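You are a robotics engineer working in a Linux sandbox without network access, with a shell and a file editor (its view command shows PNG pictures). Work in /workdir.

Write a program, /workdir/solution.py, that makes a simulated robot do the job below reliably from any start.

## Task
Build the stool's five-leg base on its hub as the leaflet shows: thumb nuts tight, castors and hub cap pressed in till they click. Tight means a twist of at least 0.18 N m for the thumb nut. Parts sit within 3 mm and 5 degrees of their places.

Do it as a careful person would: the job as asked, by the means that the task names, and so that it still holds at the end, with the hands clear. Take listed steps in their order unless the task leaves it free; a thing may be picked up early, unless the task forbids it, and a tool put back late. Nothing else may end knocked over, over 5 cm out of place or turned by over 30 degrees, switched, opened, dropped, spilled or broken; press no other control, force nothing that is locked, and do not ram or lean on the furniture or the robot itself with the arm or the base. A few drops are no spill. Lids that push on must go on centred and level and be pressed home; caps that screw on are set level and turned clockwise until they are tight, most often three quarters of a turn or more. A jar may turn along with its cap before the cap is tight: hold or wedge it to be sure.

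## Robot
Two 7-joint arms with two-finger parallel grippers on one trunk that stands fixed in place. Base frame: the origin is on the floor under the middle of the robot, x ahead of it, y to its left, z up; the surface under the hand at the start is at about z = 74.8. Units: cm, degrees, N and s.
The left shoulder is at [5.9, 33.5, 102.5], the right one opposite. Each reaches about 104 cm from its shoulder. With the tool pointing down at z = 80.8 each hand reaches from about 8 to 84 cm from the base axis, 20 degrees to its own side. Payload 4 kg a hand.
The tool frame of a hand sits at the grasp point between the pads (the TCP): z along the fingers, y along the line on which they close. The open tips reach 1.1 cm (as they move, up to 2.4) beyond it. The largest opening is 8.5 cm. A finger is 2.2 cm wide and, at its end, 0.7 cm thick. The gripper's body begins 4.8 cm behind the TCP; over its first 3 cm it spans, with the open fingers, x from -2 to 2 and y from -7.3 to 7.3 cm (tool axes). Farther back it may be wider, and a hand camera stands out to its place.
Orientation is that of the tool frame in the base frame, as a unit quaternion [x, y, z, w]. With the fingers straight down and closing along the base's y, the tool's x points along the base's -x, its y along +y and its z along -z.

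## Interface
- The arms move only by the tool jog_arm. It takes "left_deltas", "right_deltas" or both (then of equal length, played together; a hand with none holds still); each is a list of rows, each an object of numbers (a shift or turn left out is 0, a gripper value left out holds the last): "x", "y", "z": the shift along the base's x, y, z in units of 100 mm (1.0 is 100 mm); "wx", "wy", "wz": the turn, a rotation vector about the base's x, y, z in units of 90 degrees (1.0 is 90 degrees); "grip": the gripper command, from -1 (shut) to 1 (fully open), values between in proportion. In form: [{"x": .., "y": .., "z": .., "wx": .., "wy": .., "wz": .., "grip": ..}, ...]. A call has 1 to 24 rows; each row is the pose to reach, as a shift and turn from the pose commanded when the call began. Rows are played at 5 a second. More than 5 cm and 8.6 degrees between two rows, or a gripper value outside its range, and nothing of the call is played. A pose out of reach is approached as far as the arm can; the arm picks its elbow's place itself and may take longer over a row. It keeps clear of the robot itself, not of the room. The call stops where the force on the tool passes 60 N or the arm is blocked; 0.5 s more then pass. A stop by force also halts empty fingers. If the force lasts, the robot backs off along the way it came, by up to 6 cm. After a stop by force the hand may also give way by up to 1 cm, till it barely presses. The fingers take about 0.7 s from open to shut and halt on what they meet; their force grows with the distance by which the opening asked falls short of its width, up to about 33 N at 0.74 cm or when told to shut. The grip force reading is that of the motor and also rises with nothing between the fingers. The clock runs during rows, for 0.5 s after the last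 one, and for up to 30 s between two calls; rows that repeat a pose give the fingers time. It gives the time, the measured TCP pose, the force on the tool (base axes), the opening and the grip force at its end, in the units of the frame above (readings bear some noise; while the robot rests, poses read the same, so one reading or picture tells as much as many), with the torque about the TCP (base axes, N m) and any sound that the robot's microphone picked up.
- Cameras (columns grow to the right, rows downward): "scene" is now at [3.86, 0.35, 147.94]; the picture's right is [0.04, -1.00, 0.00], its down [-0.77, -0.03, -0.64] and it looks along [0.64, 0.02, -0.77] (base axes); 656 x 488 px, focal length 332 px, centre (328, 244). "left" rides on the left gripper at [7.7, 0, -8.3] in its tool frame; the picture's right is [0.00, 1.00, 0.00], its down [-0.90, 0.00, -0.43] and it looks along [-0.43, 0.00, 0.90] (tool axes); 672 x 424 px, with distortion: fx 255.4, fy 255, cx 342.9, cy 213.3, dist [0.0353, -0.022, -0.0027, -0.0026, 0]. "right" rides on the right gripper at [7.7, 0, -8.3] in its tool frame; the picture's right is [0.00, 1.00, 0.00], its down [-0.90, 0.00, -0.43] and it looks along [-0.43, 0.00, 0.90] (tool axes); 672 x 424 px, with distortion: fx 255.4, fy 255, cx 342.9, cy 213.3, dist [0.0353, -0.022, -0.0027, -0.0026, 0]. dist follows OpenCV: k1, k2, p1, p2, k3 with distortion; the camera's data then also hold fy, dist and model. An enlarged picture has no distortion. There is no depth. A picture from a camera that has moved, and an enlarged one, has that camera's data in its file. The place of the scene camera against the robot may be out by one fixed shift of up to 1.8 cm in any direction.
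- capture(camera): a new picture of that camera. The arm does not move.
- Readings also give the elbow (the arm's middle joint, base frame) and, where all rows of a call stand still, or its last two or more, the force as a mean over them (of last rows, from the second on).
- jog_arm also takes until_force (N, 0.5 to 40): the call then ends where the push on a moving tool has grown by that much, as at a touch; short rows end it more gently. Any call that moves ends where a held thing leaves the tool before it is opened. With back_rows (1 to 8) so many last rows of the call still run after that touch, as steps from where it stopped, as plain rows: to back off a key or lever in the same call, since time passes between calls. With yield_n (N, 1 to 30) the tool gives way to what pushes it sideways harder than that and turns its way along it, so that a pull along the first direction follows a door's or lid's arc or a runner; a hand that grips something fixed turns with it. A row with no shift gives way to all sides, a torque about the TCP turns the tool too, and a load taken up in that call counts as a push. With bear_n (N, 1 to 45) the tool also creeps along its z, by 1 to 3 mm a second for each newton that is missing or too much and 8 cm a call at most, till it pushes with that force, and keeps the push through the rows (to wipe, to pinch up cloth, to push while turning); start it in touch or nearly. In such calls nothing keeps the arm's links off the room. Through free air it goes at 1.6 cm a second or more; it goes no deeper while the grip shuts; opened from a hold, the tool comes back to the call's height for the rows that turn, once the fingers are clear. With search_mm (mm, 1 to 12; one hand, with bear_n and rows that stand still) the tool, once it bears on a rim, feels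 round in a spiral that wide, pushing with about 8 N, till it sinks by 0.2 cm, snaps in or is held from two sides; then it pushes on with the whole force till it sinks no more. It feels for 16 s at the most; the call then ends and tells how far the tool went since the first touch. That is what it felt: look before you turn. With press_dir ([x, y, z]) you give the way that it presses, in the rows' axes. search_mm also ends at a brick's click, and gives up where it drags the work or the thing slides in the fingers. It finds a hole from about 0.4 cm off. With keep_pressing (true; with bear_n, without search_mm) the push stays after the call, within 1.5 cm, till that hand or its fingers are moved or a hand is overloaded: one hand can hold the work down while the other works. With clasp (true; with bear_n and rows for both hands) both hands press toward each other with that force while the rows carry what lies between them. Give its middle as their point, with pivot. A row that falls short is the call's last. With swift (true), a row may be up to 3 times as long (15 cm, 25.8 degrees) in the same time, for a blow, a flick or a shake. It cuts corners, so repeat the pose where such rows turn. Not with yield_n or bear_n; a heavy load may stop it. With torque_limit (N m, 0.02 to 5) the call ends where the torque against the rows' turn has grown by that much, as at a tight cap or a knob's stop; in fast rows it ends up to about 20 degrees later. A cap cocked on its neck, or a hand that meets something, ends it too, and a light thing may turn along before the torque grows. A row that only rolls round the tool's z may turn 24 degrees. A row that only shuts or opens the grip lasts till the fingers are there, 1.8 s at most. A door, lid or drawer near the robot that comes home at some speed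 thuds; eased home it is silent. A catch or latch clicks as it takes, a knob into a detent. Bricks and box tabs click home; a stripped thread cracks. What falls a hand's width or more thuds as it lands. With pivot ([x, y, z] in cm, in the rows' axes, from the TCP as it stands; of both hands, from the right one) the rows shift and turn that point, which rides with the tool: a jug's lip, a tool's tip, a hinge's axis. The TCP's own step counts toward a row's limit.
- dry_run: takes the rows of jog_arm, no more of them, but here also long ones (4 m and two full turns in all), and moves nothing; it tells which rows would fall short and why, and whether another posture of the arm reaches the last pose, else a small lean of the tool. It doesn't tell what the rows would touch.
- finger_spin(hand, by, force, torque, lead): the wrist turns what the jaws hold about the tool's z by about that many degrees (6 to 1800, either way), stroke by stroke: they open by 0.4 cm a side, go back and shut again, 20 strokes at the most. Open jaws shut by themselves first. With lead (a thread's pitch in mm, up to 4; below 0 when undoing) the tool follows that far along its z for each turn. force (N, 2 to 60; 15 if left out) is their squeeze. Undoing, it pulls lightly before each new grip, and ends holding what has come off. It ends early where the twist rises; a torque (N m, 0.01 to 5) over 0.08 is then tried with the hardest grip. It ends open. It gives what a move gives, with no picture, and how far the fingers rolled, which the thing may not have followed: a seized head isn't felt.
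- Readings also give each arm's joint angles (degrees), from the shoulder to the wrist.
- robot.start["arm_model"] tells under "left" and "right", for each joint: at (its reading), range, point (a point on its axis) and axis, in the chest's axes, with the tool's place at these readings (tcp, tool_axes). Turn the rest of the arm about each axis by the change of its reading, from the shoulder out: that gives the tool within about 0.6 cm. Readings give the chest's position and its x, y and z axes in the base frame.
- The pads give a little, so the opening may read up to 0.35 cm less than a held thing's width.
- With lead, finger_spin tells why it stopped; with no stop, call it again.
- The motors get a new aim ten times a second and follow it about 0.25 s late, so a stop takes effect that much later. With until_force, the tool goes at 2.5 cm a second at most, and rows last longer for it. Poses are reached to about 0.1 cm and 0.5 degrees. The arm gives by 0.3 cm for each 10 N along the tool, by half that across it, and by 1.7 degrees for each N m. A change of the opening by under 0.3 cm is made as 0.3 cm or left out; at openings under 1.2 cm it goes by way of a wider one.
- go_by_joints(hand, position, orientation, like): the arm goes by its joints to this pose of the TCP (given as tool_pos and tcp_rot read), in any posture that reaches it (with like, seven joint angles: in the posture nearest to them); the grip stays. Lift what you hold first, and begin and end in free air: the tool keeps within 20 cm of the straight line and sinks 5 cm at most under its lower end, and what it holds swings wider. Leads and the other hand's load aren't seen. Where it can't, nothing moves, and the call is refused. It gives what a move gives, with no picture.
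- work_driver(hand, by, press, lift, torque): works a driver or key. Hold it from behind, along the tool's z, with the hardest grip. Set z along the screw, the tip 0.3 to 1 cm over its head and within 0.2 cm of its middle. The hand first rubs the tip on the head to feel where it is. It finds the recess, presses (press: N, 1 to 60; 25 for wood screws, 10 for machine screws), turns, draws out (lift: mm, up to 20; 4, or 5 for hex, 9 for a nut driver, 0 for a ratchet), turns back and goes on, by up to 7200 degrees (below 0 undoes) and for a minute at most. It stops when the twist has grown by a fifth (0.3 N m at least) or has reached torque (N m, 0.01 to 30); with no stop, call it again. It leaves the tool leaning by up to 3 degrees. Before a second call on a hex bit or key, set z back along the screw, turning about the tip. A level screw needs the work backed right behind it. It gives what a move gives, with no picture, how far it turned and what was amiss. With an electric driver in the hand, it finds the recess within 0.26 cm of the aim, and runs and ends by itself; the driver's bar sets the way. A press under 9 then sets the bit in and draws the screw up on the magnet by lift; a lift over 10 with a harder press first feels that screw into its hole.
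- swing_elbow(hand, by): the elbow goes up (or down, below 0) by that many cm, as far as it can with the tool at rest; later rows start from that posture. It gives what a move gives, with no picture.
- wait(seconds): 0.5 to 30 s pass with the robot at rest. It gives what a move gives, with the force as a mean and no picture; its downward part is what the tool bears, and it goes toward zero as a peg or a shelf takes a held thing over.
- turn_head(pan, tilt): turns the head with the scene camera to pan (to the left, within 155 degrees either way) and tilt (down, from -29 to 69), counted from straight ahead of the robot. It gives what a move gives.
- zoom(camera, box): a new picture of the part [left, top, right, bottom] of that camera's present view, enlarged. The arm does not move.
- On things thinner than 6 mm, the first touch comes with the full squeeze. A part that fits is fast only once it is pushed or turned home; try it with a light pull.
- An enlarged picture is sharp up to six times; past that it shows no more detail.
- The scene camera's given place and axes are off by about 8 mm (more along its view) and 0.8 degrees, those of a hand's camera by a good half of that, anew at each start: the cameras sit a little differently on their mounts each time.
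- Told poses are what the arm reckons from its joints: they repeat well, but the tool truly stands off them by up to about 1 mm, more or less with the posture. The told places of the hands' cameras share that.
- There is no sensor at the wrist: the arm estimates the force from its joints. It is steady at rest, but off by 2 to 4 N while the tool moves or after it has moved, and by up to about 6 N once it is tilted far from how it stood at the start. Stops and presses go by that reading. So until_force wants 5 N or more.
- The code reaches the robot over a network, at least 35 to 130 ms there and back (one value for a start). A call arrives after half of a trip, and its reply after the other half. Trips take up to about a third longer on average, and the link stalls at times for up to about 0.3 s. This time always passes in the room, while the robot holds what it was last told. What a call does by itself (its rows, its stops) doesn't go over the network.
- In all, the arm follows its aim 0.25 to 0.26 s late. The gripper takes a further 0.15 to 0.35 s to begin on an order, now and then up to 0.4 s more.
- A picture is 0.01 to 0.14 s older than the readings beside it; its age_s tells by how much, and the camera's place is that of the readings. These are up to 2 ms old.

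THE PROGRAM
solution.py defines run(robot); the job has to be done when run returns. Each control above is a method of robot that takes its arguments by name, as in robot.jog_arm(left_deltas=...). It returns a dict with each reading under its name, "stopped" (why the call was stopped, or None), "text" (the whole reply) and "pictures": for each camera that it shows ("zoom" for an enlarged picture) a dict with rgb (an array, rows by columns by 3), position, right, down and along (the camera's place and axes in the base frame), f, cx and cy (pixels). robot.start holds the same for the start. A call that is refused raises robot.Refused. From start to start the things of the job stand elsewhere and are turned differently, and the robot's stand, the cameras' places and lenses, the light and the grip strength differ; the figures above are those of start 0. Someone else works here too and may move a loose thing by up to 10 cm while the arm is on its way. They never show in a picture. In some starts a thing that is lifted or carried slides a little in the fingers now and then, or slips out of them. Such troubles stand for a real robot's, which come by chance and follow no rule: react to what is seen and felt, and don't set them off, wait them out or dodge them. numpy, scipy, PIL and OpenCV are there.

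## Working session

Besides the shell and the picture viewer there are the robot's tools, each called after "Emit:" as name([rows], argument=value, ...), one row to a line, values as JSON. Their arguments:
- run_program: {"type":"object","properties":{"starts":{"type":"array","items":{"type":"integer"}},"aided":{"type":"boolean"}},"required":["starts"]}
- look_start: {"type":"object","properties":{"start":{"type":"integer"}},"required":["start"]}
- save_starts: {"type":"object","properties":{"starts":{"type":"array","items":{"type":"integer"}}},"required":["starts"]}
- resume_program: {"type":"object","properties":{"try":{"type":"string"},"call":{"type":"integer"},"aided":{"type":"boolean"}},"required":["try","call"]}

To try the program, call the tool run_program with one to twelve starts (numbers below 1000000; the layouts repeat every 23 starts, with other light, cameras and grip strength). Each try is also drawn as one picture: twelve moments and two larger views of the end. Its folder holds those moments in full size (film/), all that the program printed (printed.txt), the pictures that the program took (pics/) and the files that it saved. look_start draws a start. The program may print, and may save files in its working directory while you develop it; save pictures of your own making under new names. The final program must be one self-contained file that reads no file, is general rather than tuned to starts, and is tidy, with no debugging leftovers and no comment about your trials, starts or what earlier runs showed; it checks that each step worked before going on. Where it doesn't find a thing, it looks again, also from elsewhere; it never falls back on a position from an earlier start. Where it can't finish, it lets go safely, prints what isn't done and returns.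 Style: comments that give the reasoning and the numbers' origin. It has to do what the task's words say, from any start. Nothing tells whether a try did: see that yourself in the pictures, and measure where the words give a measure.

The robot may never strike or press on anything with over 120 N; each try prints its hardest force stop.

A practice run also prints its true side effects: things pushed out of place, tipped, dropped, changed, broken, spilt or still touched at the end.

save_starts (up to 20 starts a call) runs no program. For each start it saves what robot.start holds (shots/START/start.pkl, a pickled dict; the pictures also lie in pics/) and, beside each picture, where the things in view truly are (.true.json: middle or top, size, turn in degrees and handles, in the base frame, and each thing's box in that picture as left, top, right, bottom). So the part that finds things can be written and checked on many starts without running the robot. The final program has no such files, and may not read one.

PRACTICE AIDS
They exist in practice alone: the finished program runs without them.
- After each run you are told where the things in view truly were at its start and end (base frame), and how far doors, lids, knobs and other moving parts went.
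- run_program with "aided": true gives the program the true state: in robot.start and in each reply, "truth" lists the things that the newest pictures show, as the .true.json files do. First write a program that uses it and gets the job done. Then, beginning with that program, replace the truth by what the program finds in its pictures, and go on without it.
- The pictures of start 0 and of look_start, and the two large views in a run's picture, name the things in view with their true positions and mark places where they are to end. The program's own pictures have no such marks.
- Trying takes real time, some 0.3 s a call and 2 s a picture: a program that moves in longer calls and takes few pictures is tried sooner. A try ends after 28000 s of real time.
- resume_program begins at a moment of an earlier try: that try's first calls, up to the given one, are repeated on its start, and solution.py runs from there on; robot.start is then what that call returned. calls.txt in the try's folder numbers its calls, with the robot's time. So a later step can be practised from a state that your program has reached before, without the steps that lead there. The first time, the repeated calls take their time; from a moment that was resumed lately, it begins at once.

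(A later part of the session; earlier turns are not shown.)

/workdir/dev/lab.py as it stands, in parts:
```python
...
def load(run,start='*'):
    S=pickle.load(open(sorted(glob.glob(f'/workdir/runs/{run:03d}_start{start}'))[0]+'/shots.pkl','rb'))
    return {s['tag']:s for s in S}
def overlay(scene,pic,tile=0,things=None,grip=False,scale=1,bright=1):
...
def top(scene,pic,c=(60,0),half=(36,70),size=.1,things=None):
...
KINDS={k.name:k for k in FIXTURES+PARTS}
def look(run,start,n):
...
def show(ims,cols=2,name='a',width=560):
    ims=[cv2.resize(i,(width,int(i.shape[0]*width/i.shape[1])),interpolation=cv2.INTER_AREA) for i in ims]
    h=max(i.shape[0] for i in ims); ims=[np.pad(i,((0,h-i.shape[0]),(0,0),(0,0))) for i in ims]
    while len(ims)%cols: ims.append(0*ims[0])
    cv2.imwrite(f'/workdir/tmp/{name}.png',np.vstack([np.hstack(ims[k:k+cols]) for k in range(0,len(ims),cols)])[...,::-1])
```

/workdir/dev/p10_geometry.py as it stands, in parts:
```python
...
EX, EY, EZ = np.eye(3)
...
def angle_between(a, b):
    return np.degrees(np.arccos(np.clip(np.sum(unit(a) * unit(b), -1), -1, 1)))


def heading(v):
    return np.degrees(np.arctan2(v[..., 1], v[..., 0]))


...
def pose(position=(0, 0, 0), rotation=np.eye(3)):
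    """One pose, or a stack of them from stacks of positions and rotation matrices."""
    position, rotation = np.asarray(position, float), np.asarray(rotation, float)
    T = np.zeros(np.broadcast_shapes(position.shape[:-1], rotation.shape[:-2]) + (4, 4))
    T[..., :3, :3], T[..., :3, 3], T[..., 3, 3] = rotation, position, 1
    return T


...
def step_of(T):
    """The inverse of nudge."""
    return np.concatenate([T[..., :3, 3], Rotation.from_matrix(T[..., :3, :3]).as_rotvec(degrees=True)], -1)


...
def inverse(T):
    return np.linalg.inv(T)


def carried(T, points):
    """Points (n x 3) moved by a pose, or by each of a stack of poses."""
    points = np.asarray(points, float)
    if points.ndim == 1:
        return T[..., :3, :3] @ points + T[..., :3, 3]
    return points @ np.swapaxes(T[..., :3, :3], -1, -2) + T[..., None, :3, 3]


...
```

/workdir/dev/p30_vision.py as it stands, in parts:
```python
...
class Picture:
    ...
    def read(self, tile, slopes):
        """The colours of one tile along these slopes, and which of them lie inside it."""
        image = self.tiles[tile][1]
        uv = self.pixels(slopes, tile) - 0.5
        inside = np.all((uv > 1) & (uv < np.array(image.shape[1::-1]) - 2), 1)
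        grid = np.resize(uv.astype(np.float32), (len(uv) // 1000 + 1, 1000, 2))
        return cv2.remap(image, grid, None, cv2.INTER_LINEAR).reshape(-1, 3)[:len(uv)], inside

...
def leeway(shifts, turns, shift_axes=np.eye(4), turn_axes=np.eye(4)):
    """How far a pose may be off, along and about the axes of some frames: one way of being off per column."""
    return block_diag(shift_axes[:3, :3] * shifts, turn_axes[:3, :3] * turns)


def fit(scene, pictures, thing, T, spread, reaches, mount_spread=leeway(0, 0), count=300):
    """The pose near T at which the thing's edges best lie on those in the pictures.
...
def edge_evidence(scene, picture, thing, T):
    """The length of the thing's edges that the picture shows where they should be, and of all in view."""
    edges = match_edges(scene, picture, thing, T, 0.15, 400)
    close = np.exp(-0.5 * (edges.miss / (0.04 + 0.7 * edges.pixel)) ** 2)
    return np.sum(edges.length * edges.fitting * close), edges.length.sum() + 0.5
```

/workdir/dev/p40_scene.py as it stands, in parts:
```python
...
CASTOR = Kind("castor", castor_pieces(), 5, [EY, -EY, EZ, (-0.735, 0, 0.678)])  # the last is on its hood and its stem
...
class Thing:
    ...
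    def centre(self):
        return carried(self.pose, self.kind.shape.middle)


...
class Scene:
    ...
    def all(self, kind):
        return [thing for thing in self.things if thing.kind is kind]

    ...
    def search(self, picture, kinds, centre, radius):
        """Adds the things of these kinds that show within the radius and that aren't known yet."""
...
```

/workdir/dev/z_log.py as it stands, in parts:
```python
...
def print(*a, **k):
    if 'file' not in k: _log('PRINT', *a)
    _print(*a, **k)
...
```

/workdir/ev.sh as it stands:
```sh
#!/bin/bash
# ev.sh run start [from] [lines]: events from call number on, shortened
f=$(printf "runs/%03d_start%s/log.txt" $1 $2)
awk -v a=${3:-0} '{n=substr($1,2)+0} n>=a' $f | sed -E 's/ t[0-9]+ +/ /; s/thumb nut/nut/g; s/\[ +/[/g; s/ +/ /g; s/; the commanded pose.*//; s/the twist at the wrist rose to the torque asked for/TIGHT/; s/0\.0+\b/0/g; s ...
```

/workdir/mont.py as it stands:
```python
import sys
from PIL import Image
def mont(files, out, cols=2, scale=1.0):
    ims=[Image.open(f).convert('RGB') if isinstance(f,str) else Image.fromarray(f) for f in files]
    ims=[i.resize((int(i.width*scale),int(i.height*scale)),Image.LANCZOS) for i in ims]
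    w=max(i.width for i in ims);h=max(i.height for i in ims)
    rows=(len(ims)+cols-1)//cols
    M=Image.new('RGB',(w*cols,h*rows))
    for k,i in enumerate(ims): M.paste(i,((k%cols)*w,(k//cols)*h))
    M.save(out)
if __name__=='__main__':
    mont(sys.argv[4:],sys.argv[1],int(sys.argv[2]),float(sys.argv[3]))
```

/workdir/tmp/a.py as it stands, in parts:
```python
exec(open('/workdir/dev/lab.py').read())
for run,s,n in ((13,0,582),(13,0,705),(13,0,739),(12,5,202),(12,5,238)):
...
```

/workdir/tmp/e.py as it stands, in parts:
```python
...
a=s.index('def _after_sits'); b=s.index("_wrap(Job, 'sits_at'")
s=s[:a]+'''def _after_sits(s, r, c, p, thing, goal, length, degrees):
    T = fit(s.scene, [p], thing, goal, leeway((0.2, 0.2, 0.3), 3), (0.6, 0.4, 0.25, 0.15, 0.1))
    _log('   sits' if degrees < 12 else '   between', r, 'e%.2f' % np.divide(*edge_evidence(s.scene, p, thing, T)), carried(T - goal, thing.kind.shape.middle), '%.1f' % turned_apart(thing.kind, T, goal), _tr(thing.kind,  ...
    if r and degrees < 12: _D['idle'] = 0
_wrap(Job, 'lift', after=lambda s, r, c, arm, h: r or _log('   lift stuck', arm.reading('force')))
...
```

```bash
cd /workdir && ./ev.sh 14 1 640 45; echo; ./ev.sh 14 3 685 16; echo; ./ev.sh 14 6 632 30; echo; ./ev.sh 14 8 585 30
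```

```text
#640 inspect right castor[68.1 -29.6 78.8]/3 e0.84 -> leg[56. -24. 83.] c1.0 w4.4+2.0 lean 3/0
#646 TRANSFER right castor[68.2 -29.6 78.8]/0 e0.81 -> leg[56. -24. 83.] c-0.6 w4.4+2.0 lean 0/0
#652 between True e0.91 [0.06 0.05 -0.1 ] 3.4 true[-0.2 0.05 -0.2 ]/3
#657 in hand [-0.15 -0.06 0.2 -0.46 2.41 -0.36] goal [0 0 -0.] true[-0.02 0.34 -0.19]/3
#661 stopped stopped in row 1 (right hand): it sank and bears again, or is held from two sides
#662 lower False [0.35 -0.19 0.59 1.48 -0.43 -0.53] F [-0.2, 1.5, -0.1]
#665 in hand [-0.01 -0.01 -0.02 -0.09 0.42 -0.03] goal [0.01 -0.02 0 ] true[0 0.36 -0.1 ]/5
#669 stopped stopped in row 1 (right hand): it sank and bears again, or is held from two sides
#670 lower False [0.37 -0.1 0.62 0.44 -0.7 -0.09] F [-0.1, 0.5, -0.5]
#673 in hand [0.01 -0.04 0 -0.24 0.5 -0.18] goal [0.02 -0.01 0 ] true[-0.1 0.33 -0.16]/5
#677 stopped stopped in row 1 (right hand): it sank and bears again, or is held from two sides
#678 lower False [0.37 -0.13 0.67 0.47 -0.99 -0.47] F [-0.2, 1.0, -1.4]
#679 PRINT the castor doesn't go in; it goes back to be taken anew
#682 in hand [-0.18 -0.02 0.2 -0.39 4.78 0.1 ] goal [-0.13 -0.01 0 ] true[-0.23 0.04 -0.13]/3
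#686 stopped stopped in row 1 (right hand): it sank and bears again, or is held from two sides
#687 lower False [0.39 -0.03 0.65 -0.3 -0.74 -0.14] F [-0.3, 0.9, 0]
#690 in hand [0.02 0.01 -0.03 0.09 -0.03 -0.09] goal [-0.15 -0.01 0 ] true[-0.28 -0.03 -0.13]/7
#694 stopped stopped in row 1 (right hand): it sank and bears again, or is held from two sides
#695 lower False [0.42 -0.1 0.65 0.71 -0.72 -0.32] F [-0.2, 0.9, -0.9]
#698 in hand [0.01 -0.01 0.01 -0.08 0.02 -0.03] goal [-0.14 -0.02 0.01] true[-0.25 -0.04 -0.12]/7
#702 stopped stopped in row 1 (right hand): it sank and bears again, or is held from two sides
#703 lower False [0.42 -0.08 0.62 0.52 -0.73 -0.28] F [-1.0, 2.0, -0.9]
#704 PRINT the castor doesn't go in
#707 look everywhere; missing []
#715 refresh 1s new castor[69.9 -30.2 78.3]/0 e0.36; gone castor[68.5 -29.6 81.9]
#715 table 20 ['hub[51.5 -5.6 77.9]/0 e0.14', 'kit[51.6 -38.5 75.7]/0 e0.27', 'leaflet[85. -7.2 87.3]/0 e0.49']
#715 inspect right castor[69.9 -30.2 78.3]/0 e0.36 -> leg[70 -6. 83.] c2.6 w4.4+2.0 lean 15/15
#720 refresh 0s new castor[68.4 -29.6 79.6]/0 e0.84; gone castor[69.9 -30.2 78.3]
#720 TRANSFER right castor[68.4 -29.6 79.6]/0 e0.84 -> leg[70 -6. 83.] c0.3 w4.4+2.0 lean 15/15
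#726 between True e0.88 [-0.01 -0.01 -0.05] 0.8 true[-0.26 0.05 -0.23]/6
#731 in hand [-0.07 -0.02 0.15 -0.15 0.04 0.65] goal [-0.04 -0.04 0.01] true[-0.28 0.12 -0.14]/7
#735 stopped stopped in row 1 (right hand): it sank and bears again, or is held from two sides
#736 lower False [0.43 -0.13 0.72 1.23 -1.36 -0.31] F [0.3, 1.5, 0.1]
#739 in hand [0 0 -0.01 0.03 -0.03 -0.16] goal [-0.05 -0.06 0.01] true[-0.23 0.08 -0.13]/6
#743 stopped stopped in row 1 (right hand): it sank and bears again, or is held from two sides
#744 lower False [0.42 -0.05 0.68 0.41 -1.45 -0.14] F [0.1, 1.8, 0.1]
#747 in hand [0.01 0 0.03 0.01 -0.1 -0.06] goal [-0.04 -0.05 0.01] true[-0.24 0.03 -0.12]/5
#751 stopped stopped in row 1 (right hand): it sank and bears again, or is held from two sides
#752 lower False [0.49 -0.02 0.69 0.14 -0.67 0.12] F [-0.6, 1.2, -0.1]
#753 PRINT the castor doesn't go in; it goes back to be taken anew
#756 in hand [-0.05 -0.02 0.18 -0.39 -5.58 0.32] goal [0 0 0.] true[-0.04 0.07 -0.16]/7
#759 lower True [-0.32 -0.02 0.26 0.1 0.65 -0.11] F [0.5, 1.2, -1.5]
#763 refresh 0s new castor[68.1 -29.6 78.8]/0 e0.89; gone castor[68.4 -29.6 79.6]
#763 TRANSFER right castor[68.1 -29.6 78.8]/0 e0.89 -> leg[56. 13. 83.] c0.5 w4.4+2.0 lean 15/15
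#770 between True e0.93 [0.01 0.04 -0.05] 1.3 true[-0.12 0.03 -0.2 ]/3

#688 stopped stopped in row 1 (right hand): it sank and bears again, or is held from two sides
#689 lower True [0.32 -0.09 0.42 0.48 -1.34 0.17] F [-0.1, 1.6, -1.9]
#697 in hand [-0.03 0 0 -0.05 0.82 -0.15] goal [0.02 0 0.01] true[-0.16 0.33 -0.04]/4
#701 stopped stopped in row 1 (right hand): it sank and bears again, or is held from two sides
#702 lower False [0.47 -0.04 0.7 -0.68 0.15 -0.06] F [-1.4, 1.4, -1.1]
#703 PRINT the castor doesn't go in; it goes back to be taken anew
#707 in hand [0.05 0.08 0.44 0.47 0.04 0.42] goal [-0.04 -0.02 0 ] true[-0.06 -0.19 -0.18]/3
#710 lower True [0.04 0.01 0.14 -0.26 -0.02 0.42] F [-0.4, 0.5, -0.9]
#714 inspect right castor[58.7 -18.3 78.7]/0 e0.88 -> leg[70 4. 83.] c2.1 w4.4+2.0 lean 15/15
#719 TRANSFER right castor[58.7 -18.3 78.7]/0 e0.91 -> leg[70 4. 83.] c0.6 w4.4+2.0 lean 15/15
#725 between True e0.92 [-0.01 -0.04 -0.02] 1.7 true[-0.04 -0.21 -0.13]/3
#731 in hand [0.08 0 0.08 -0.01 -1.25 0.47] goal [0.04 0.01 0 ] true[-0.24 0.04 -0.16]/3
#734 lower True [0.08 -0.01 0.22 0.3 -0.3 -0.13] F [-0.4, 1.6, -0.2]
#735 heard snap
#740 sits True e0.94 [0.05 0.01 0.06] 0.6 true[-0.23 0.01 -0.07]/0
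#740 inspect right castor[47.7 -9.8 77.4]/90 e0.65 -> free[66. -13. 76.] c6.6 w4.8+2.0 lean 15/15

#637 TRANSFER right castor[55.7 -25.1 78.8]/0 e0.80 -> leg[51. -19. 83.] c-0.6 w4.4+2.0 lean 0/0
#643 between True e0.83 [0.04 0.01 -0.08] 2.1 true[-0.08 0.11 -0.18]/3
#648 in hand [-0.09 0.05 0.13 0.85 5.43 0.55] goal [-0.05 -0.07 0.01] true[0.02 0.45 -0.13]/3
#652 stopped stopped in row 1 (right hand): it sank and bears again, or is held from two sides
#653 lower False [0.56 0.03 0.78 0.11 -0.88 0.08] F [-2.1, 1.5, 0.2]
#656 in hand [-0.01 -0.01 -0.03 -0.07 -0.28 0.07] goal [-0.02 -0.07 0.01] true[0.03 0.44 -0.09]/7
#660 stopped stopped in row 1 (right hand): it sank and bears again, or is held from two sides
#661 lower False [0.55 0.02 0.81 0.04 -0.43 -0.29] F [-1.0, -0.6, 0.4]
#664 in hand [0 0.03 0.02 0.09 -0.43 -0.07] goal [-0.03 -0.06 0.01] true[0.05 0.42 -0.12]/7
#668 stopped stopped in row 1 (right hand): it sank and bears again, or is held from two sides
#669 lower False [0.54 0.1 0.74 -0.66 -1.02 0.37] F [-2.0, -0.2, 1.4]
#670 PRINT the castor doesn't go in; it goes back to be taken anew
#673 in hand [-0.08 0.05 0.08 0.34 1.04 0.37] goal [0.31 0.04 -0.02] true[-0.11 0.08 -0.12]/3
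#677 stopped stopped in row 1 (right hand): it sank and bears again, or is held from two sides
#678 lower True [-0.21 0.02 0.08 -0.24 0.21 -0.04] F [-2.0, -0.9, 1.3]
#682 TRANSFER right castor[55.7 -25.1 78.8]/0 e0.77 -> leg[65. -1. 83.] c-0.1 w4.4+2.0 lean 0/0
#689 between True e0.86 [0.05 0 -0.09] 2.5 true[-0.07 0.09 -0.18]/3
#694 in hand [-0.11 0.04 0.07 0.18 2.36 0.83] goal [-0.07 -0.07 0.02] true[-0.11 0.03 -0.16]/2
#698 stopped stopped in row 1 (right hand): it sank and bears again, or is held from two sides
#699 lower True [0.24 0.06 0.21 0.54 -1.9 -0.02] F [-0.5, -0.6, 0.7]
#702 heard snap
#707 sits True e0.80 [-0.01 0.06 -0.05] 1.4 true[0 0.14 -0.14]/0
#707 inspect right castor[68.8 -31.2 76.2]/90 e0.76 -> kit[40 -25. 80.] c5.2 w4.8+2.0 lean 45/45
#713 TRANSFER right castor[68.8 -31.2 76.2]/90 e0.84 -> kit[40 -25. 80.] c3.7 w4.8+2.0 lean 45/45
#719 between True e0.88 [0 0.01 0.13] 1.0 true[0.01 0.09 -0.02]/90
#725 in hand [0.1 -0.03 0 -0.22 -0.5 0.03] goal [0.05 -0.02 0.03] true[0.06 -0.02 -0.14]/0
#729 stopped stopped in row 1 (right hand): it sank and bears again, or is held from two sides
#730 lower True [0.28 0.16 -0.03 -0.48 0.32 0.01] F [-1.3, 0.2, -0.3]
#734 inspect left castor[40.5 -24.6 78.7]/3 e0.84 -> leg[51. 18. 83.] c1.6 w4.4+2.0 lean 3/0
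#741 TRANSFER left castor[40.5 -24.6 78.7]/4 e0.85 -> leg[51. 18. 83.] c-0.5 w4.4+2.0 lean 4/0

#589 TRANSFER left castor[38.1 -25.2 78.8]/0 e0.75 -> leg[56. 18. 83.] c-0 w4.4+2.0 lean 0/0
#595 between True e0.78 [0.07 0 -0.04] 3.4 true[-0.1 -0.01 -0.15]/1
#601 in hand [-0.13 0.04 0.1 0.12 5.44 0.32] goal [0.06 0.01 0.01] true[-0.15 -0.25 -0.09]/0
#605 stopped stopped in row 1 (left hand): it sank and bears again, or is held from two sides
#606 lower False [0.43 0.05 0.68 -0.73 -0.57 0.06] F [-1.6, -0.1, 0.9]
#609 in hand [-0.01 -0.03 0.02 -0.28 0.22 -0.08] goal [0.02 -0.01 0.01] true[-0.13 -0.27 -0.14]/5
#613 stopped stopped in row 1 (left hand): it sank and bears again, or is held from two sides
#614 lower False [0.48 0.07 0.69 -0.92 -0.7 0.31] F [-0.4, -0.3, 1.1]
#617 in hand [0.01 0.02 0.02 0.11 -0.12 -0.08] goal [0.07 -0.01 0.01] true[-0.11 -0.25 -0.12]/6
#621 stopped stopped in row 1 (left hand): it sank and bears again, or is held from two sides
#622 lower False [0.44 0.05 0.62 -0.53 -0.78 0.15] F [-0.2, -0.1, 0.3]
#623 PRINT the castor doesn't go in; it goes back to be taken anew
#626 in hand [-0.07 -0.06 0.07 -0.5 2.09 0.76] goal [-0.19 0.03 0.01] true[-0.21 0.08 -0.14]/1
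#630 stopped stopped in row 1 (left hand): it sank and bears again, or is held from two sides
#631 lower True [0.42 0.04 -0.06 -1.01 0.64 0.06] F [0.2, 0.5, 1.5]
#635 inspect left castor[38.3 -25.1 78.8]/0 e0.75 -> leg[56. -19. 83.] c1.8 w4.4+2.0 lean 15/15
#640 TRANSFER left castor[38.3 -25.1 78.8]/0 e0.91 -> leg[56. -19. 83.] c0.3 w4.4+2.0 lean 15/15
#646 between True e0.90 [-0.03 -0.05 -0.07] 1.3 true[-0.18 0.06 -0.15]/3
#651 in hand [-0.05 -0.03 0.05 -0.12 0.31 -1.33] goal [-0.03 0.02 0 ] true[-0.08 0.25 -0.1 ]/2
#656 lower True [0.02 0.03 0.21 0.22 -1.89 0.97] F [-5.6, -3.4, 5.5]
#657 heard snap
#662 sits True e0.90 [0.02 -0.01 0.08] 0.7 true[0.03 0.16 -0.09]/0
#662 inspect left castor[51.4 23.4 76.2]/90 e0.84 -> free[52. 25. 76.] c7.0 w4.8+2.0 lean 0/0
#667 TRANSFER left castor[51.4 23.5 76.2]/90 e0.83 -> free[52. 25. 76.] c5.5 w4.8+2.0 lean 0/0
#673 between True e0.81 [-0.03 -0.04 0.08] 0.1 true[-0.16 0 0.01]/90
#679 in hand [0.13 -0.01 -0.04 0.07 -0.63 -0.17] goal [0 0 0.] true[-0.02 -0.04 -0.1 ]/91
#682 lower True [-0.07 0.06 0 0.33 -0.08 -0.1 ] F [-0.2, -0.2, 0.6]
#686 inspect left castor[51.3 23.6 76.2]/90 e0.77 -> kit[44. -23. 80.] c5.1 w4.8+2.0 lean 45/45
#691 TRANSFER left castor[51.2 23.4 76.2]/91 e0.63 -> kit[44. -23. 80.] c3.6 w4.8+2.0 lean 46/45
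#697 between True e0.54 [0.12 0.27 0.06] 0.3 true[0.21 0.22 -0.02]/90
```

```bash
cd /workdir && sed -n '655,666p' runs/014_start1/calls.log | cut -c1-330; echo; sed -n '598,608p' runs/014_start8/calls.log | cut -c1-330
```

```text
655 t1917 jog_arm right 16  p[56.09, -23.98, 86.98] F[-0.5, 0.4, -1.7] T[0.07, -0.08, 0.0] w4.4 q[10, 37, 0, 89, 0, 54, -81]  
656 t1917 capture   {'camera': 'right'}  {'taken': ''}
657 t1917 zoom   {'camera': 'right'}  {'1.67 times; it has an f, cx and cy of its own': ''}
658 t1918 jog_arm right 1  p[56.13, -24.08, 86.42] F[-0.2, 1.0, -1.8] T[-0.2, -0.31, -0.03] w4.4 q[8, 37, -1, 89, -2, 54, -80]  
659 t1919 jog_arm right 1  p[56.09, -24.13, 86.41] F[-1.0, -0.4, -2.0] T[0.08, -0.34, 0.03] w4.4 q[8, 37, -1, 89, -3, 54, -79]  
660 t1921 jog_arm right 16 {'until_force': 6} p[56.07, -24.28, 85.85] F[-0.1, 0.9, -1.5] T[-0.32, -0.07, -0.19] w4.4 q[8, 38, -1, 89, -3, 53, -79] stopped in row 7 (right hand): the force on the tool changed by as much as was asked; the commanded pose now lies on the row's line, as far along as the tool got 
661 t1926 jog_arm right 1 {'bear_n': 8, 'press_dir': [0, 0, -1], 'search_mm': 3} p[55.99, -24.55, 84.62] F[0.0, 1.5, -0.2] T[-0.43, -0.13, -0.05] w4.4 q[8, 38, 0, 92, -3, 48, -79] stopped in row 1 (right hand): it sank and bears again, or is held from two sides; the commanded pose is now the measured one {'the right tool went si
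662 t1926 jog_arm right 1  p[56.0, -24.55, 84.62] F[-0.2, 1.5, -0.1] T[-0.4, -0.14, -0.05] w4.4 q[8, 38, 0, 92, -3, 48, -79]  
663 t1929 jog_arm right 9 {'until_force': 11} p[56.0, -24.6, 87.17] F[0.1, 0.5, -4.2] T[-0.24, -0.04, -0.04] w4.4 q[8, 36, 0, 91, -3, 52, -79]  
664 t1929 capture   {'camera': 'right'}  {'taken': ''}
665 t1929 zoom   {'camera': 'right'}  {'1.71 times; it has an f, cx and cy of its own': ''}
666 t1930 jog_arm right 1  p[56.13, -24.09, 86.42] F[-0.9, 0.8, -0.7] T[-0.19, -0.42, 0.01] w4.4 q[8, 38, -1, 89, -4, 54, -78]  

598 t1883 jog_arm left 12  p[46.47, -4.72, 90.12] F[-1.2, -0.2, -0.1] T[-0.01, -0.1, -0.17] w4.4 q[64, 44, 40, 77, -28, 69, -53]  
599 t1886 jog_arm left 12  p[56.0, 17.97, 86.95] F[0.3, 0.2, -0.6] T[-0.12, -0.03, -0.08] w4.4 q[44, 45, 49, 87, -36, 65, -60]  
600 t1886 capture   {'camera': 'left'}  {'taken': ''}
601 t1886 zoom   {'camera': 'left'}  {'1.75 times; it has an f, cx and cy of its own': ''}
602 t1888 jog_arm left 2  p[56.01, 18.01, 86.41] F[-0.4, 0.0, -1.2] T[-0.04, -0.1, 0.08] w4.4 q[39, 45, 46, 87, -40, 66, -56]  
603 t1889 jog_arm left 1  p[56.12, 18.0, 86.43] F[-0.6, 1.2, -0.7] T[-0.29, -0.12, 0.0] w4.4 q[39, 45, 46, 87, -40, 66, -56]  
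604 t1891 jog_arm left 17 {'until_force': 6} p[56.1, 18.06, 85.82] F[-0.8, -0.6, 1.4] T[0.08, -0.15, 0.14] w4.4 q[39, 45, 45, 88, -40, 65, -56] stopped in row 7 (left hand): the force on the tool changed by as much as was asked; the commanded pose now lies on the row's line, as far along as the tool got 
605 t1896 jog_arm left 1 {'bear_n': 8, 'press_dir': [0, 0, -1], 'search_mm': 3} p[56.12, 18.47, 84.66] F[-0.8, 0.4, 0.6] T[-0.01, -0.1, 0.05] w4.4 q[39, 46, 44, 89, -40, 62, -55] stopped in row 1 (left hand): it sank and bears again, or is held from two sides; the commanded pose is now the measured one {'the left tool went since
606 t1897 jog_arm left 1  p[56.13, 18.47, 84.66] F[-1.6, -0.1, 0.9] T[-0.04, -0.09, 0.05] w4.4 q[39, 46, 44, 89, -40, 62, -55]  
607 t1899 jog_arm left 9 {'until_force': 11} p[56.12, 18.51, 87.14] F[-0.3, 0.3, -0.8] T[-0.08, -0.09, -0.1] w4.4 q[39, 44, 45, 88, -39, 65, -56]  
608 t1899 capture   {'camera': 'left'}  {'taken': ''}
```

```bash
cd /workdir && cat > tmp/c1.py <<'E'
exec(open('/workdir/dev/lab.py').read())
ims=[]
for run,s,n in ((14,8,601),(14,6,648)):
    sc,pic,d=look(run,s,n)
    th=min(sc.all(CASTOR),key=lambda t:np.linalg.norm(t.centre-d['tool'][:3,3]))
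    tool=d['tool']
    T=fit(sc,[pic],th,th.pose,leeway((0.08,0.04,0.15),(0.7,1.5,2),tool,tool),(0.3,0.2,0.12,0.08))
    slid=fit(sc,[pic],th,th.pose,leeway((0.4,0.05,0.7),(3,10,5),tool,tool),(1,1,0.7,0.4,0.2,0.12,0.08))
    for X in (th.pose,T,slid): print(step_of(inverse(th.pose)@X),np.divide(*edge_evidence(sc,pic,th,X)))
    ims.append(np.clip(pic.tiles[1][1]*pic.balance*1.8,0,255).astype(np.uint8))
    ims.append(overlay(sc,pic,1,[th],bright=1.8))
show(ims,2,width=672)
E
python tmp/c1.py
```

```text
[-0.  0.  0.  0.  0.  0.] 0.6266179694494217
[-0.06 -0.02 -0.08  0.05 -1.83 -1.07] 0.7954602768986111
[-0.03 -0.04 -0.07  0.12 -5.44 -0.32] 0.8821746332863222
[ 0.  0.  0.  0. -0. -0.] 0.6185935564420649
[-0.02 -0.04 -0.12  0.35 -1.25  0.02] 0.7899684549398737
[ 0.01 -0.04 -0.1   0.85 -5.43 -0.55] 0.8933648091016885
```

View /workdir/tmp/a.png

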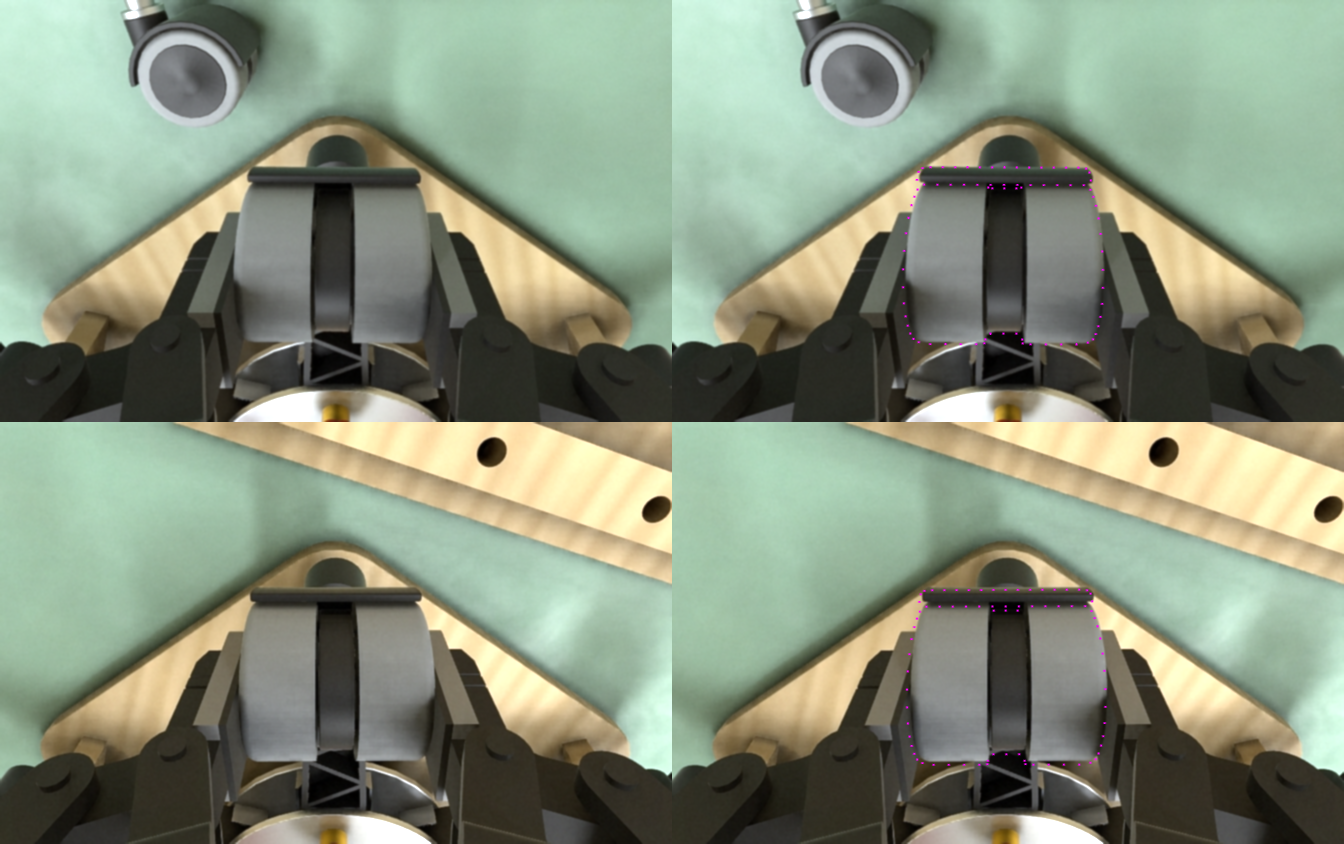

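```bash
cd /workdir && sed -n '205,232p' runs/014_start10/calls.log | grep -v -E "capture|zoom" | sed -E 's/ F\[[^]]*\] T\[[^]]*\]//' | cut -c1-170; echo; grep -E " left " runs/014_start5/calls.log | awk '$1<=724' | tail -8 | sed -E 's/ F\[[^]]*\] T\[[^]]*\]//' | cut -c1-170
python - <<'E'
import re,glob,numpy as np
for f in sorted(glob.glob('runs/01[34]_start*/calls.log')):
    Q=[]
    for l in open(f):
        m=re.search(r' (left|right) .* q(\[[^]]*\])',l)
        if m: Q.append(eval(m.group(2)))
    Q=np.array(Q); print(f[5:-10],Q.min(0),Q.max(0),(np.abs(Q[:,0])>100).sum(),(Q[:,1]<0).sum(),len(Q))
E
```

```text
205 t362 jog_arm left 1  grip 6.3 p[27.99, 59.95, 103.98] w6.33 q[70, -12, 114, 102, 11, 74, 50]  
206 t365 jog_arm left 12  p[39.68, 33.8, 96.23] w6.33 q[121, -19, 111, 114, 21, 61, 23]  
207 t368 jog_arm left 12  p[51.3, 7.82, 88.56] w6.33 q[176, -50, 121, 86, 44, 70, 15]  
210 t368 dry_run left 11   {'every row is in reach': ''}
211 t370 jog_arm left 1  p[51.2, 7.96, 88.07] w6.33 q[175, -50, 121, 88, 45, 68, 14]  
212 t376 jog_arm left 22 {'until_force': 8} p[51.27, 7.93, 80.56] w6.33 q[175, -58, 122, 92, 54, 63, 8]  
213 t376 jog_arm left 1  p[51.28, 7.89, 80.54] w6.33 q[175, -58, 121, 91, 54, 64, 8]  
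216 t378 jog_arm left 1  grip 0.0 p[51.28, 7.87, 80.56] w4.31 q[175, -58, 121, 91, 54, 64, 8]  
217 t380 jog_arm left 6 {'until_force': 11} p[51.26, 7.85, 82.05] w4.31 q[175, -57, 120, 90, 53, 65, 8]  
218 t384 jog_arm left 15  p[68.64, 25.3, 80.54] w4.31 q[167, -63, 135, 62, 42, 70, -28]  
221 t385 jog_arm left 2  p[68.75, 25.02, 80.16] w4.31 q[170, -63, 137, 61, 45, 71, -28]  
222 t386 jog_arm left 1  p[68.85, 24.91, 80.13] w4.31 q[170, -64, 136, 61, 45, 71, -28]  
223 t387 jog_arm left 5 {'until_force': 6} p[68.91, 25.0, 79.48] w4.31 q[170, -64, 136, 61, 45, 70, -28]  
224 t388 jog_arm left 1  grip 5.2 p[68.91, 25.01, 79.28] w5.21 q[170, -64, 137, 61, 45, 70, -28]  
225 t391 jog_arm left 11  p[68.84, 24.52, 87.33] w5.21 q[170, -59, 135, 56, 42, 79, -26]  
228 t391 dry_run left 12   {'left hand would fall short': 'row 3, 4, 5, 6, 7, 8 (row 3: joint 1 at its end (1 is at the shoulder); short by 4.8 cm and 8.0 degrees; anothe
229 t391 dry_run left 6   {'left hand would fall short': 'row 3, 4, 5, 6 (row 3: joint 1 at its end (1 is at the shoulder); short by 4.8 cm and 8.0 degrees; another postu
230 t391 dry_run left 12   {'left hand would fall short': 'row 3, 4, 5, 6, 7, 8 (row 3: joint 1 at its end (1 is at the shoulder); short by 4.9 cm and 13.0 degrees; anoth
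231 t391 dry_run left 6   {'left hand would fall short': 'row 3, 4, 5, 6 (row 3: joint 1 at its end (1 is at the shoulder); short by 4.9 cm and 13.0 degrees; another post
232 t391 dry_run left 12   {'left hand would fall short': 'row 3, 4, 5, 6, 7, 8 (row 3: joint 1 at its end (1 is at the shoulder); short by 5.8 cm and 20.0 degrees; anoth

635 t1909 jog_arm left 1  p[53.41, -23.42, 82.68] w4.84 q[83, 65, 39, 66, 11, 37, 102]  
636 t1910 jog_arm left 1  p[53.31, -23.48, 82.65] w4.84 q[84, 66, 41, 67, 8, 36, 104]  
637 t1914 jog_arm left 16 {'until_force': 6} p[53.38, -23.45, 80.19] w4.84 q[84, 68, 41, 67, 8, 35, 102] stopped in row 16 (left hand): the force on the tool changed by a
638 t1916 jog_arm left 1  grip 5.7 p[53.38, -23.56, 80.17] w5.68 q[84, 68, 41, 67, 8, 35, 102]  
639 t1918 jog_arm left 10  p[47.7, -23.54, 85.86] w5.68 q[90, 61, 42, 72, 10, 39, 100]  
642 t1923 jog_arm left 18  p[37.86, 18.28, 94.87] w5.68 q[120, 6, 92, 132, 10, 29, 58]  
643 t1928 jog_arm left 18  p[27.94, 60.04, 103.96] w5.68 q[98, -7, 150, 102, 3, 73, 61]  
724 t2059 dry_run left 12   {'left hand would fall short': 'row 10, 11, 12 (row 10: joint 1, 7 at its end (1 is at the shoulder); short by 7.7 cm and 16.0 degrees; anothe
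013_start0 [-108   -9  -78   16  -59    5 -173] [ 95  80  64 132  89 102 117] 2 2 664
013_start1 [-100   -9  -84   26  -40   19 -176] [ 64  75  53 133  71  98 117] 0 2 426
013_start2 [ -70  -79  -76   16  -75    2 -176] [176  81 136 136  95 103 145] 33 43 589
013_start3 [-110  -15  -86   34  -46   21 -173] [ 78  89 115 132  89 100 121] 1 3 453
013_start5 [ -94    6  -76   28  -61   22 -166] [ 63  81  55 119  94 101 135] 0 0 428
013_start6 [ -96   -8  -82   49  -43   18 -176] [ 76  74  58 130  64 104 106] 0 1 415
013_start8 [-104  -10 -108   49  -57   21 -174] [ 66  79  54 130  78 104 130] 1 2 486
013_start9 [-101   -4  -75   36  -34   27 -171] [ 59  72  45 124  73  94 118] 1 1 413
014_start1 [-100   -9  -84   25  -64   19 -176] [ 78  82  52 133  71  98 118] 0 2 554
014_start10 [ -96  -64  -76   36  -56    9 -134] [176  82 137 115  95 100 102] 13 18 142
014_start11 [ -52    0  -70   27  -36   17 -131] [ 65  77  68 114 109  92 124] 0 0 164
014_start3 [-101  -21  -72   29  -81  -13 -174] [ 93  88 112 133  89  99 163] 1 4 511
014_start4 [-108   -2  -74   21  -78   11 -166] [ 98  82  68 123  87 109 163] 1 2 495
014_start5 [ -94   -7  -75   28  -36    8 -164] [120  81 150 132  94 102 104] 1 1 452
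014_start6 [-102   -8  -82   30  -83   18 -176] [ 76  79  58 131  68 108 107] 1 1 505
014_start7 [ -63   -3  -54   33  -90  -10 -168] [ 96  79  90 129  68 108 170] 0 2 554
014_start8 [-105  -10 -106   35  -88   19 -176] [ 97  79  76 129  77  99 133] 1 3 535
```

```bash
cd /workdir && ls runs/014_start1 | grep -v look | head -20; ls runs/014_start1/film | head -30; python - <<'E'
import cv2,glob,numpy as np
fs=[sorted(glob.glob(f'shots/{s}/pics/*scene*.png')+glob.glob(f'shots/{s}/*scene*.png'))[0] for s in (0,3,5,7,10,11)]
ims=[cv2.resize(cv2.imread(f),(440,327),interpolation=cv2.INTER_AREA) for f in fs]
cv2.imwrite('tmp/a.png',np.vstack([np.hstack(ims[:3]),np.hstack(ims[3:])]))
E
```

```text
calls.log
calls.txt
film
film.png
log.txt
pics
printed.txt
solution.py
00_0s.png
01_58s.png
02_106s.png
03_191s.png
04_295s.png
05_414s.png
06_632s.png
07_988s.png
08_1269s.png
09_1698s.png
10_1984s.png
11_2355s.png
```

View /workdir/tmp/a.png

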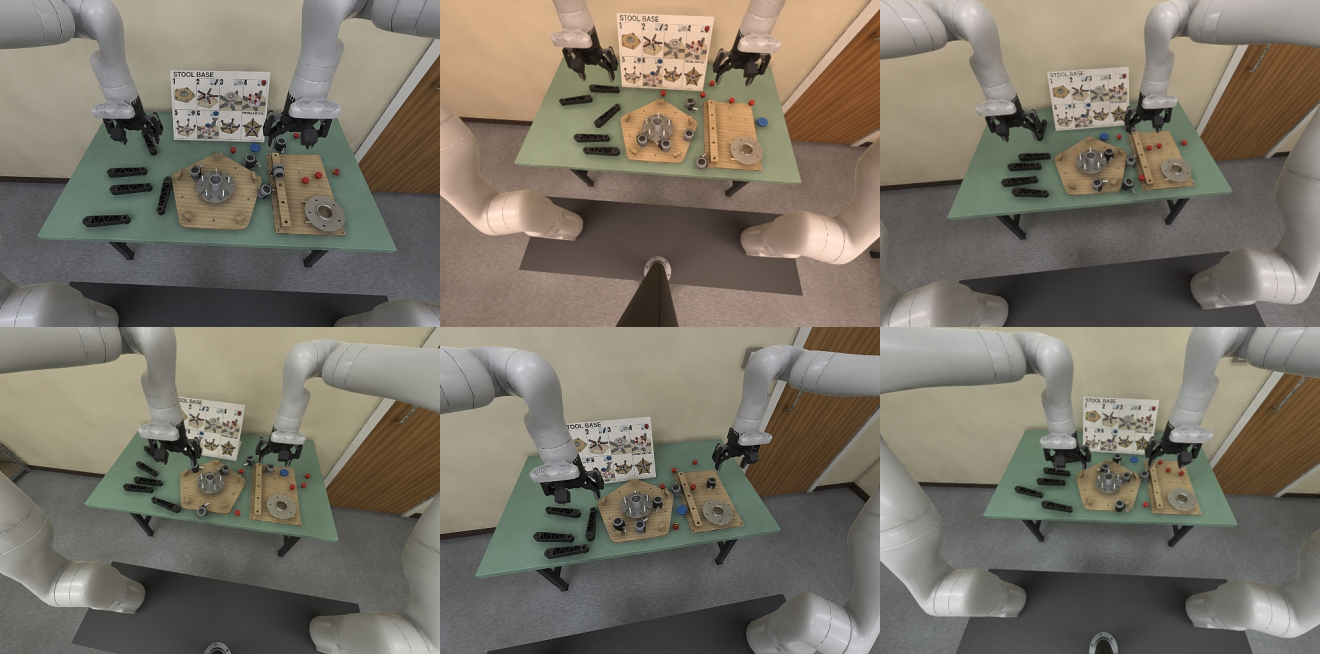

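```bash
cd /workdir && ./ev.sh 14 11 225 14 220; cat > tmp/c2.py <<'E'
exec(open('/workdir/dev/lab.py').read())
import os
fs=sorted(glob.glob('runs/014_start11/look*.pkl'))
sc,pic,d=look(14,11,int(fs[-1][-8:-4]))
print(d['cam'],sc.table)
for t in sc.things: print(t.kind.name,t.centre.round(1),round(heading(t.pose[:3,0])),round(angle_between(t.pose[:3,2],EZ)),t.fixed)
show([top(sc,pic,c=(66,5),half=(30,45),size=.08)],1,width=1000)
E
python tmp/c2.py
```

```text
#228 in hand [-0.03 0.04 0 0.18 0.3 0.37] goal [-0.06 0 -0.01] true[-0.05 0.09 -0.07]/0
#232 lower True [-0.04 -0.03 0.02 -0.39 -0.31 0.04] F [0.9, -1.1, 0.6]
#236 sits True e0.85 [0.05 -0.03 0.04] 0.4 true[-0.03 -0.04 -0.06]/0
#236 inspect left leg[60.4 30.3 75.3]/0 e0.73 -> hub[56. -4. 78.] c0.3 w3.0+2.0 lean 0/0
#237 short row 8, 9, 10, 11, 12 (row 8: joint 7 at its end (1 is at the shoulder); short by 0.7 cm and 37.0 degrees; another posture of the arm reaches the last pose)
#238 inspect left leg[60.4 30.3 75.3]/0 e0.73 -> hub[56. -4. 78.] c0.3 w3.0+2.0 lean 0/0
#243 TRANSFER left leg[60.4 30.3 75.3]/0 e0.92 -> hub[56. -4. 78.] c-1.2 w3.0+2.0 lean 0/0
#249 between True e0.87 [-0.01 0.04 -0.01] 0.3 true[-0.13 -0.03 -0.08]/0
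#254 in hand [0.07 0 0.06 -0.07 -0.23 0.37] goal [0 0.01 -0.03] true[-0.07 0.06 0.02]/1
#258 lower True [0 -0.04 0.03 -0.04 0.16 0.36] F [-0.8, -2.7, 0.9]
#262 sits True e0.78 [0.07 0 -0.01] 0.4 true[-0.06 0.04 -0.05]/0
#262 inspect left leg[53.4 40.5 75.3]/0 e0.66 -> hub[62. -5. 78.] c1.5 w3.0+2.0 lean 15/15
#267 TRANSFER left leg[53.3 40.6 75.3]/0 e0.90 -> hub[62. -5. 78.] c-0 w3.0+2.0 lean 15/15
#273 between True e0.90 [0.03 -0.1 0.02] 0.2 true[-0.04 -0.09 -0.08]/0
scene [[ 37.75  59.25]
 [ 37.75 -60.75]
 [109.75 -60.75]
 [109.75  59.25]]
hub [61.6 -0.5 77.8] 0 0 True
kit [ 61.7 -33.4  75.7] 0 0 True
leaflet [94.4 -5.8 87.3] -3 0 True
leg [50.9  6.2 78.9] 144 0 True
leg [63.7 10.4 78.9] 72 0 True
leg [50.8 -7.3 78.9] -144 0 True
leg [ 63.7 -11.5  78.9] -72 0 True
thumb nut [ 47.6 -18.9  75.3] -18 0 False
clamp ring [ 51.7 -37.1  76.3] 19 0 False
castor [69.4  2.6 77.4] -19 90 False
thumb nut [ 63.8 -36.3  76.1] 1 0 False
castor [ 53.5 -51.2  76.2] -23 90 False
thumb nut [ 70.4 -33.9  76.1] -26 0 False
thumb nut [ 68.  -40.5  76.1] -42 0 False
leg [78.9 19.6 75.3] -79 0 False
hub cap [ 79.7 -15.8  75. ] -19 0 False
castor [ 68.8 -51.3  76.2] -30 90 False
castor [ 83.5 -40.9  76.2] -147 90 False
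thumb nut [ 82.  -49.5  75.3] -20 0 False
castor [ 92.7 -35.2  76.2] 59 90 False
```

View /workdir/tmp/a.png

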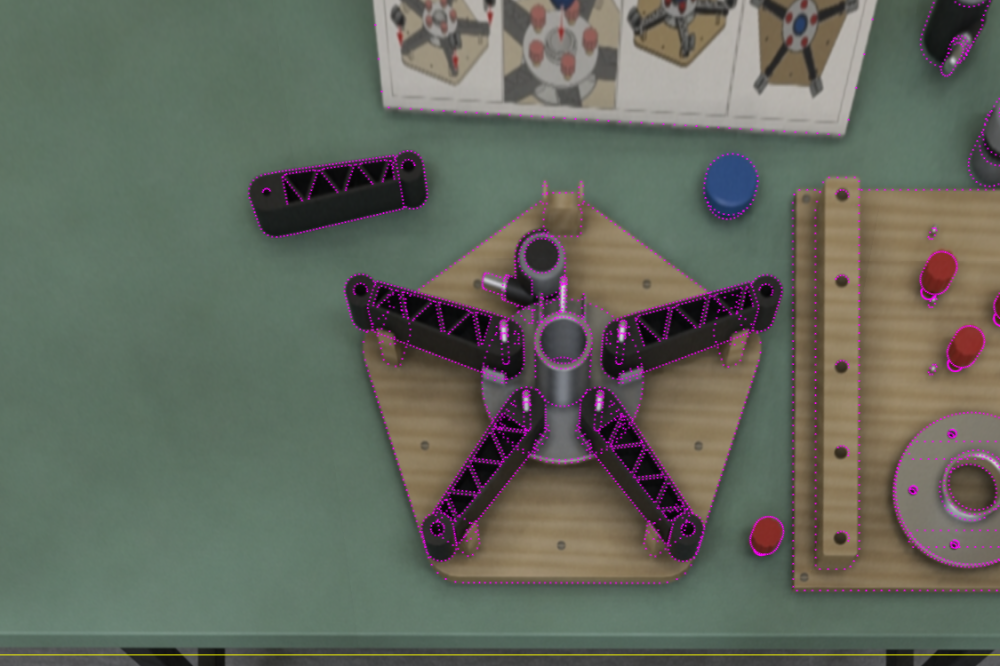

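```bash
cd /workdir && cat > tmp/c3.py <<'E'
exec(open('/workdir/dev/lab.py').read())
im=np.full((760,1300,3),255,np.uint8)
col={'leg':(0,0,0),'thumb nut':(255,0,0),'castor':(0,150,0),'hub cap':(0,0,255),'clamp ring':(150,150,150),'kit':(200,150,50),'hub':(200,150,50),'leaflet':(200,0,200)}
px=lambda P:np.c_[650-P[:,1]*10,500-P[:,0]*10].astype(np.int32)
for s in range(12):
    things,table,bal=pickle.load(open(f'tmp/sv{s}.pkl','rb'))
    H=[T for n,T,e in things if n=='hub'][0]
    K=[T for n,T,e in things if n=='kit'][0]; Lf=[T for n,T,e in things if n=='leaflet'][0]
    print(s,'hub',H[:3,3].round(0),'%.0f'%heading(H[:3,0]),'kit',(K-H)[:2,3].round(0),'%.0f'%heading(K[:3,0]),'leaflet',(Lf-H)[:2,3].round(0),'table',(table.min(0)).round(0),(table.max(0)).round(0))
    cv2.polylines(im,[px(table-H[:2,3])],True,(220,220,220))
    for n,T,e in things:
        P=carried(T,KINDS[n].shape.corners)-H[:3,3]
        cv2.polylines(im,[cv2.convexHull(px(P))],True,col[n])
cv2.imwrite('tmp/a.png',im[...,::-1])
E
python tmp/c3.py; grep -h -B3 "take False" runs/01[34]_start*/log.txt | grep -E "TRANSFER|take" | cut -c1-170
```

```text
0 hub [51.  4. 78.] 0 kit [  1. -24.] 0 leaflet [27.  0.] table [ 29. -56.] [99. 63.]
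1 hub [52. -5. 78.] 1 kit [  2. -25.] 0 leaflet [28. -2.] table [ 30. -67.] [102.  56.]
2 hub [46. -1. 78.] 0 kit [  2. -25.] -0 leaflet [26. -4.] table [ 24. -62.] [96. 60.]
3 hub [52.  5. 78.] -2 kit [  1. -25.] -1 leaflet [28. -1.] table [ 29. -57.] [103.  66.]
4 hub [56. 10. 78.] -1 kit [  1. -25.] -1 leaflet [26.  2.] table [ 33. -50.] [107.  72.]
5 hub [62. -2. 78.] 0 kit [  2. -25.] -0 leaflet [28. -3.] table [ 40. -64.] [112.  57.]
6 hub [46. -1. 78.] -0 kit [  1. -25.] 0 leaflet [27.  2.] table [ 24. -61.] [95. 59.]
7 hub [61. 15. 78.] 0 kit [  2. -25.] -0 leaflet [23. 10.] table [ 39. -45.] [110.  76.]
8 hub [50.  1. 78.] 3 kit [  2. -25.] 1 leaflet [28.  1.] table [ 28. -61.] [101.  62.]
9 hub [54. -1. 78.] -1 kit [  2. -24.] 1 leaflet [26. -1.] table [ 33. -60.] [101.  58.]
10 hub [61. -1. 78.] -1 kit [  2. -25.] -1 leaflet [20. 10.] table [ 38. -62.] [112.  62.]
11 hub [62. -2. 78.] -0 kit [  2. -25.] -0 leaflet [27. -5.] table [ 40. -63.] [112.  58.]
#203 t363 TRANSFER right castor[ 48.4 -12.   77.4]/90 e0.81 -> free[ 40. -50.  76.] c7.5 w4.3+2.0 lean 0/0
#208 t373    take False 6.36
#248 t414 TRANSFER right castor[58.6 -9.2 77.4]/90 e0.81 -> free[ 83. -45.  76.] c8.4 w4.3+2.0 lean 30/30
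#257 t427    take False 6.27
#146 t284 TRANSFER right castor[46.6 -3.6 77.4]/90 e0.75 -> free[ 47. -52.  76.] c6.3 w4.8+2.0 lean 0/0
#153 t299    take False 6.8
#242 t432 TRANSFER right castor[62.2 -8.9 77.4]/90 e0.85 -> free[ 80. -50.  76.] c7.7 w4.3+2.0 lean 30/30
#250 t444    take False 6.36
#256 t446 TRANSFER right castor[62.5 -9.1 77.4]/90 e0.85 -> free[ 83. -35.  76.] c12.2 w4.3+2.0 lean 30/30
#265 t460    take False 6.32
#340 t740 TRANSFER right thumb nut[ 60.8 -18.2  75.3]/0 e0.79 -> hub[46. -6. 80.] c-1.3 w2.6+2.0 lean 0/0
#347 t751    take False 4.61
```

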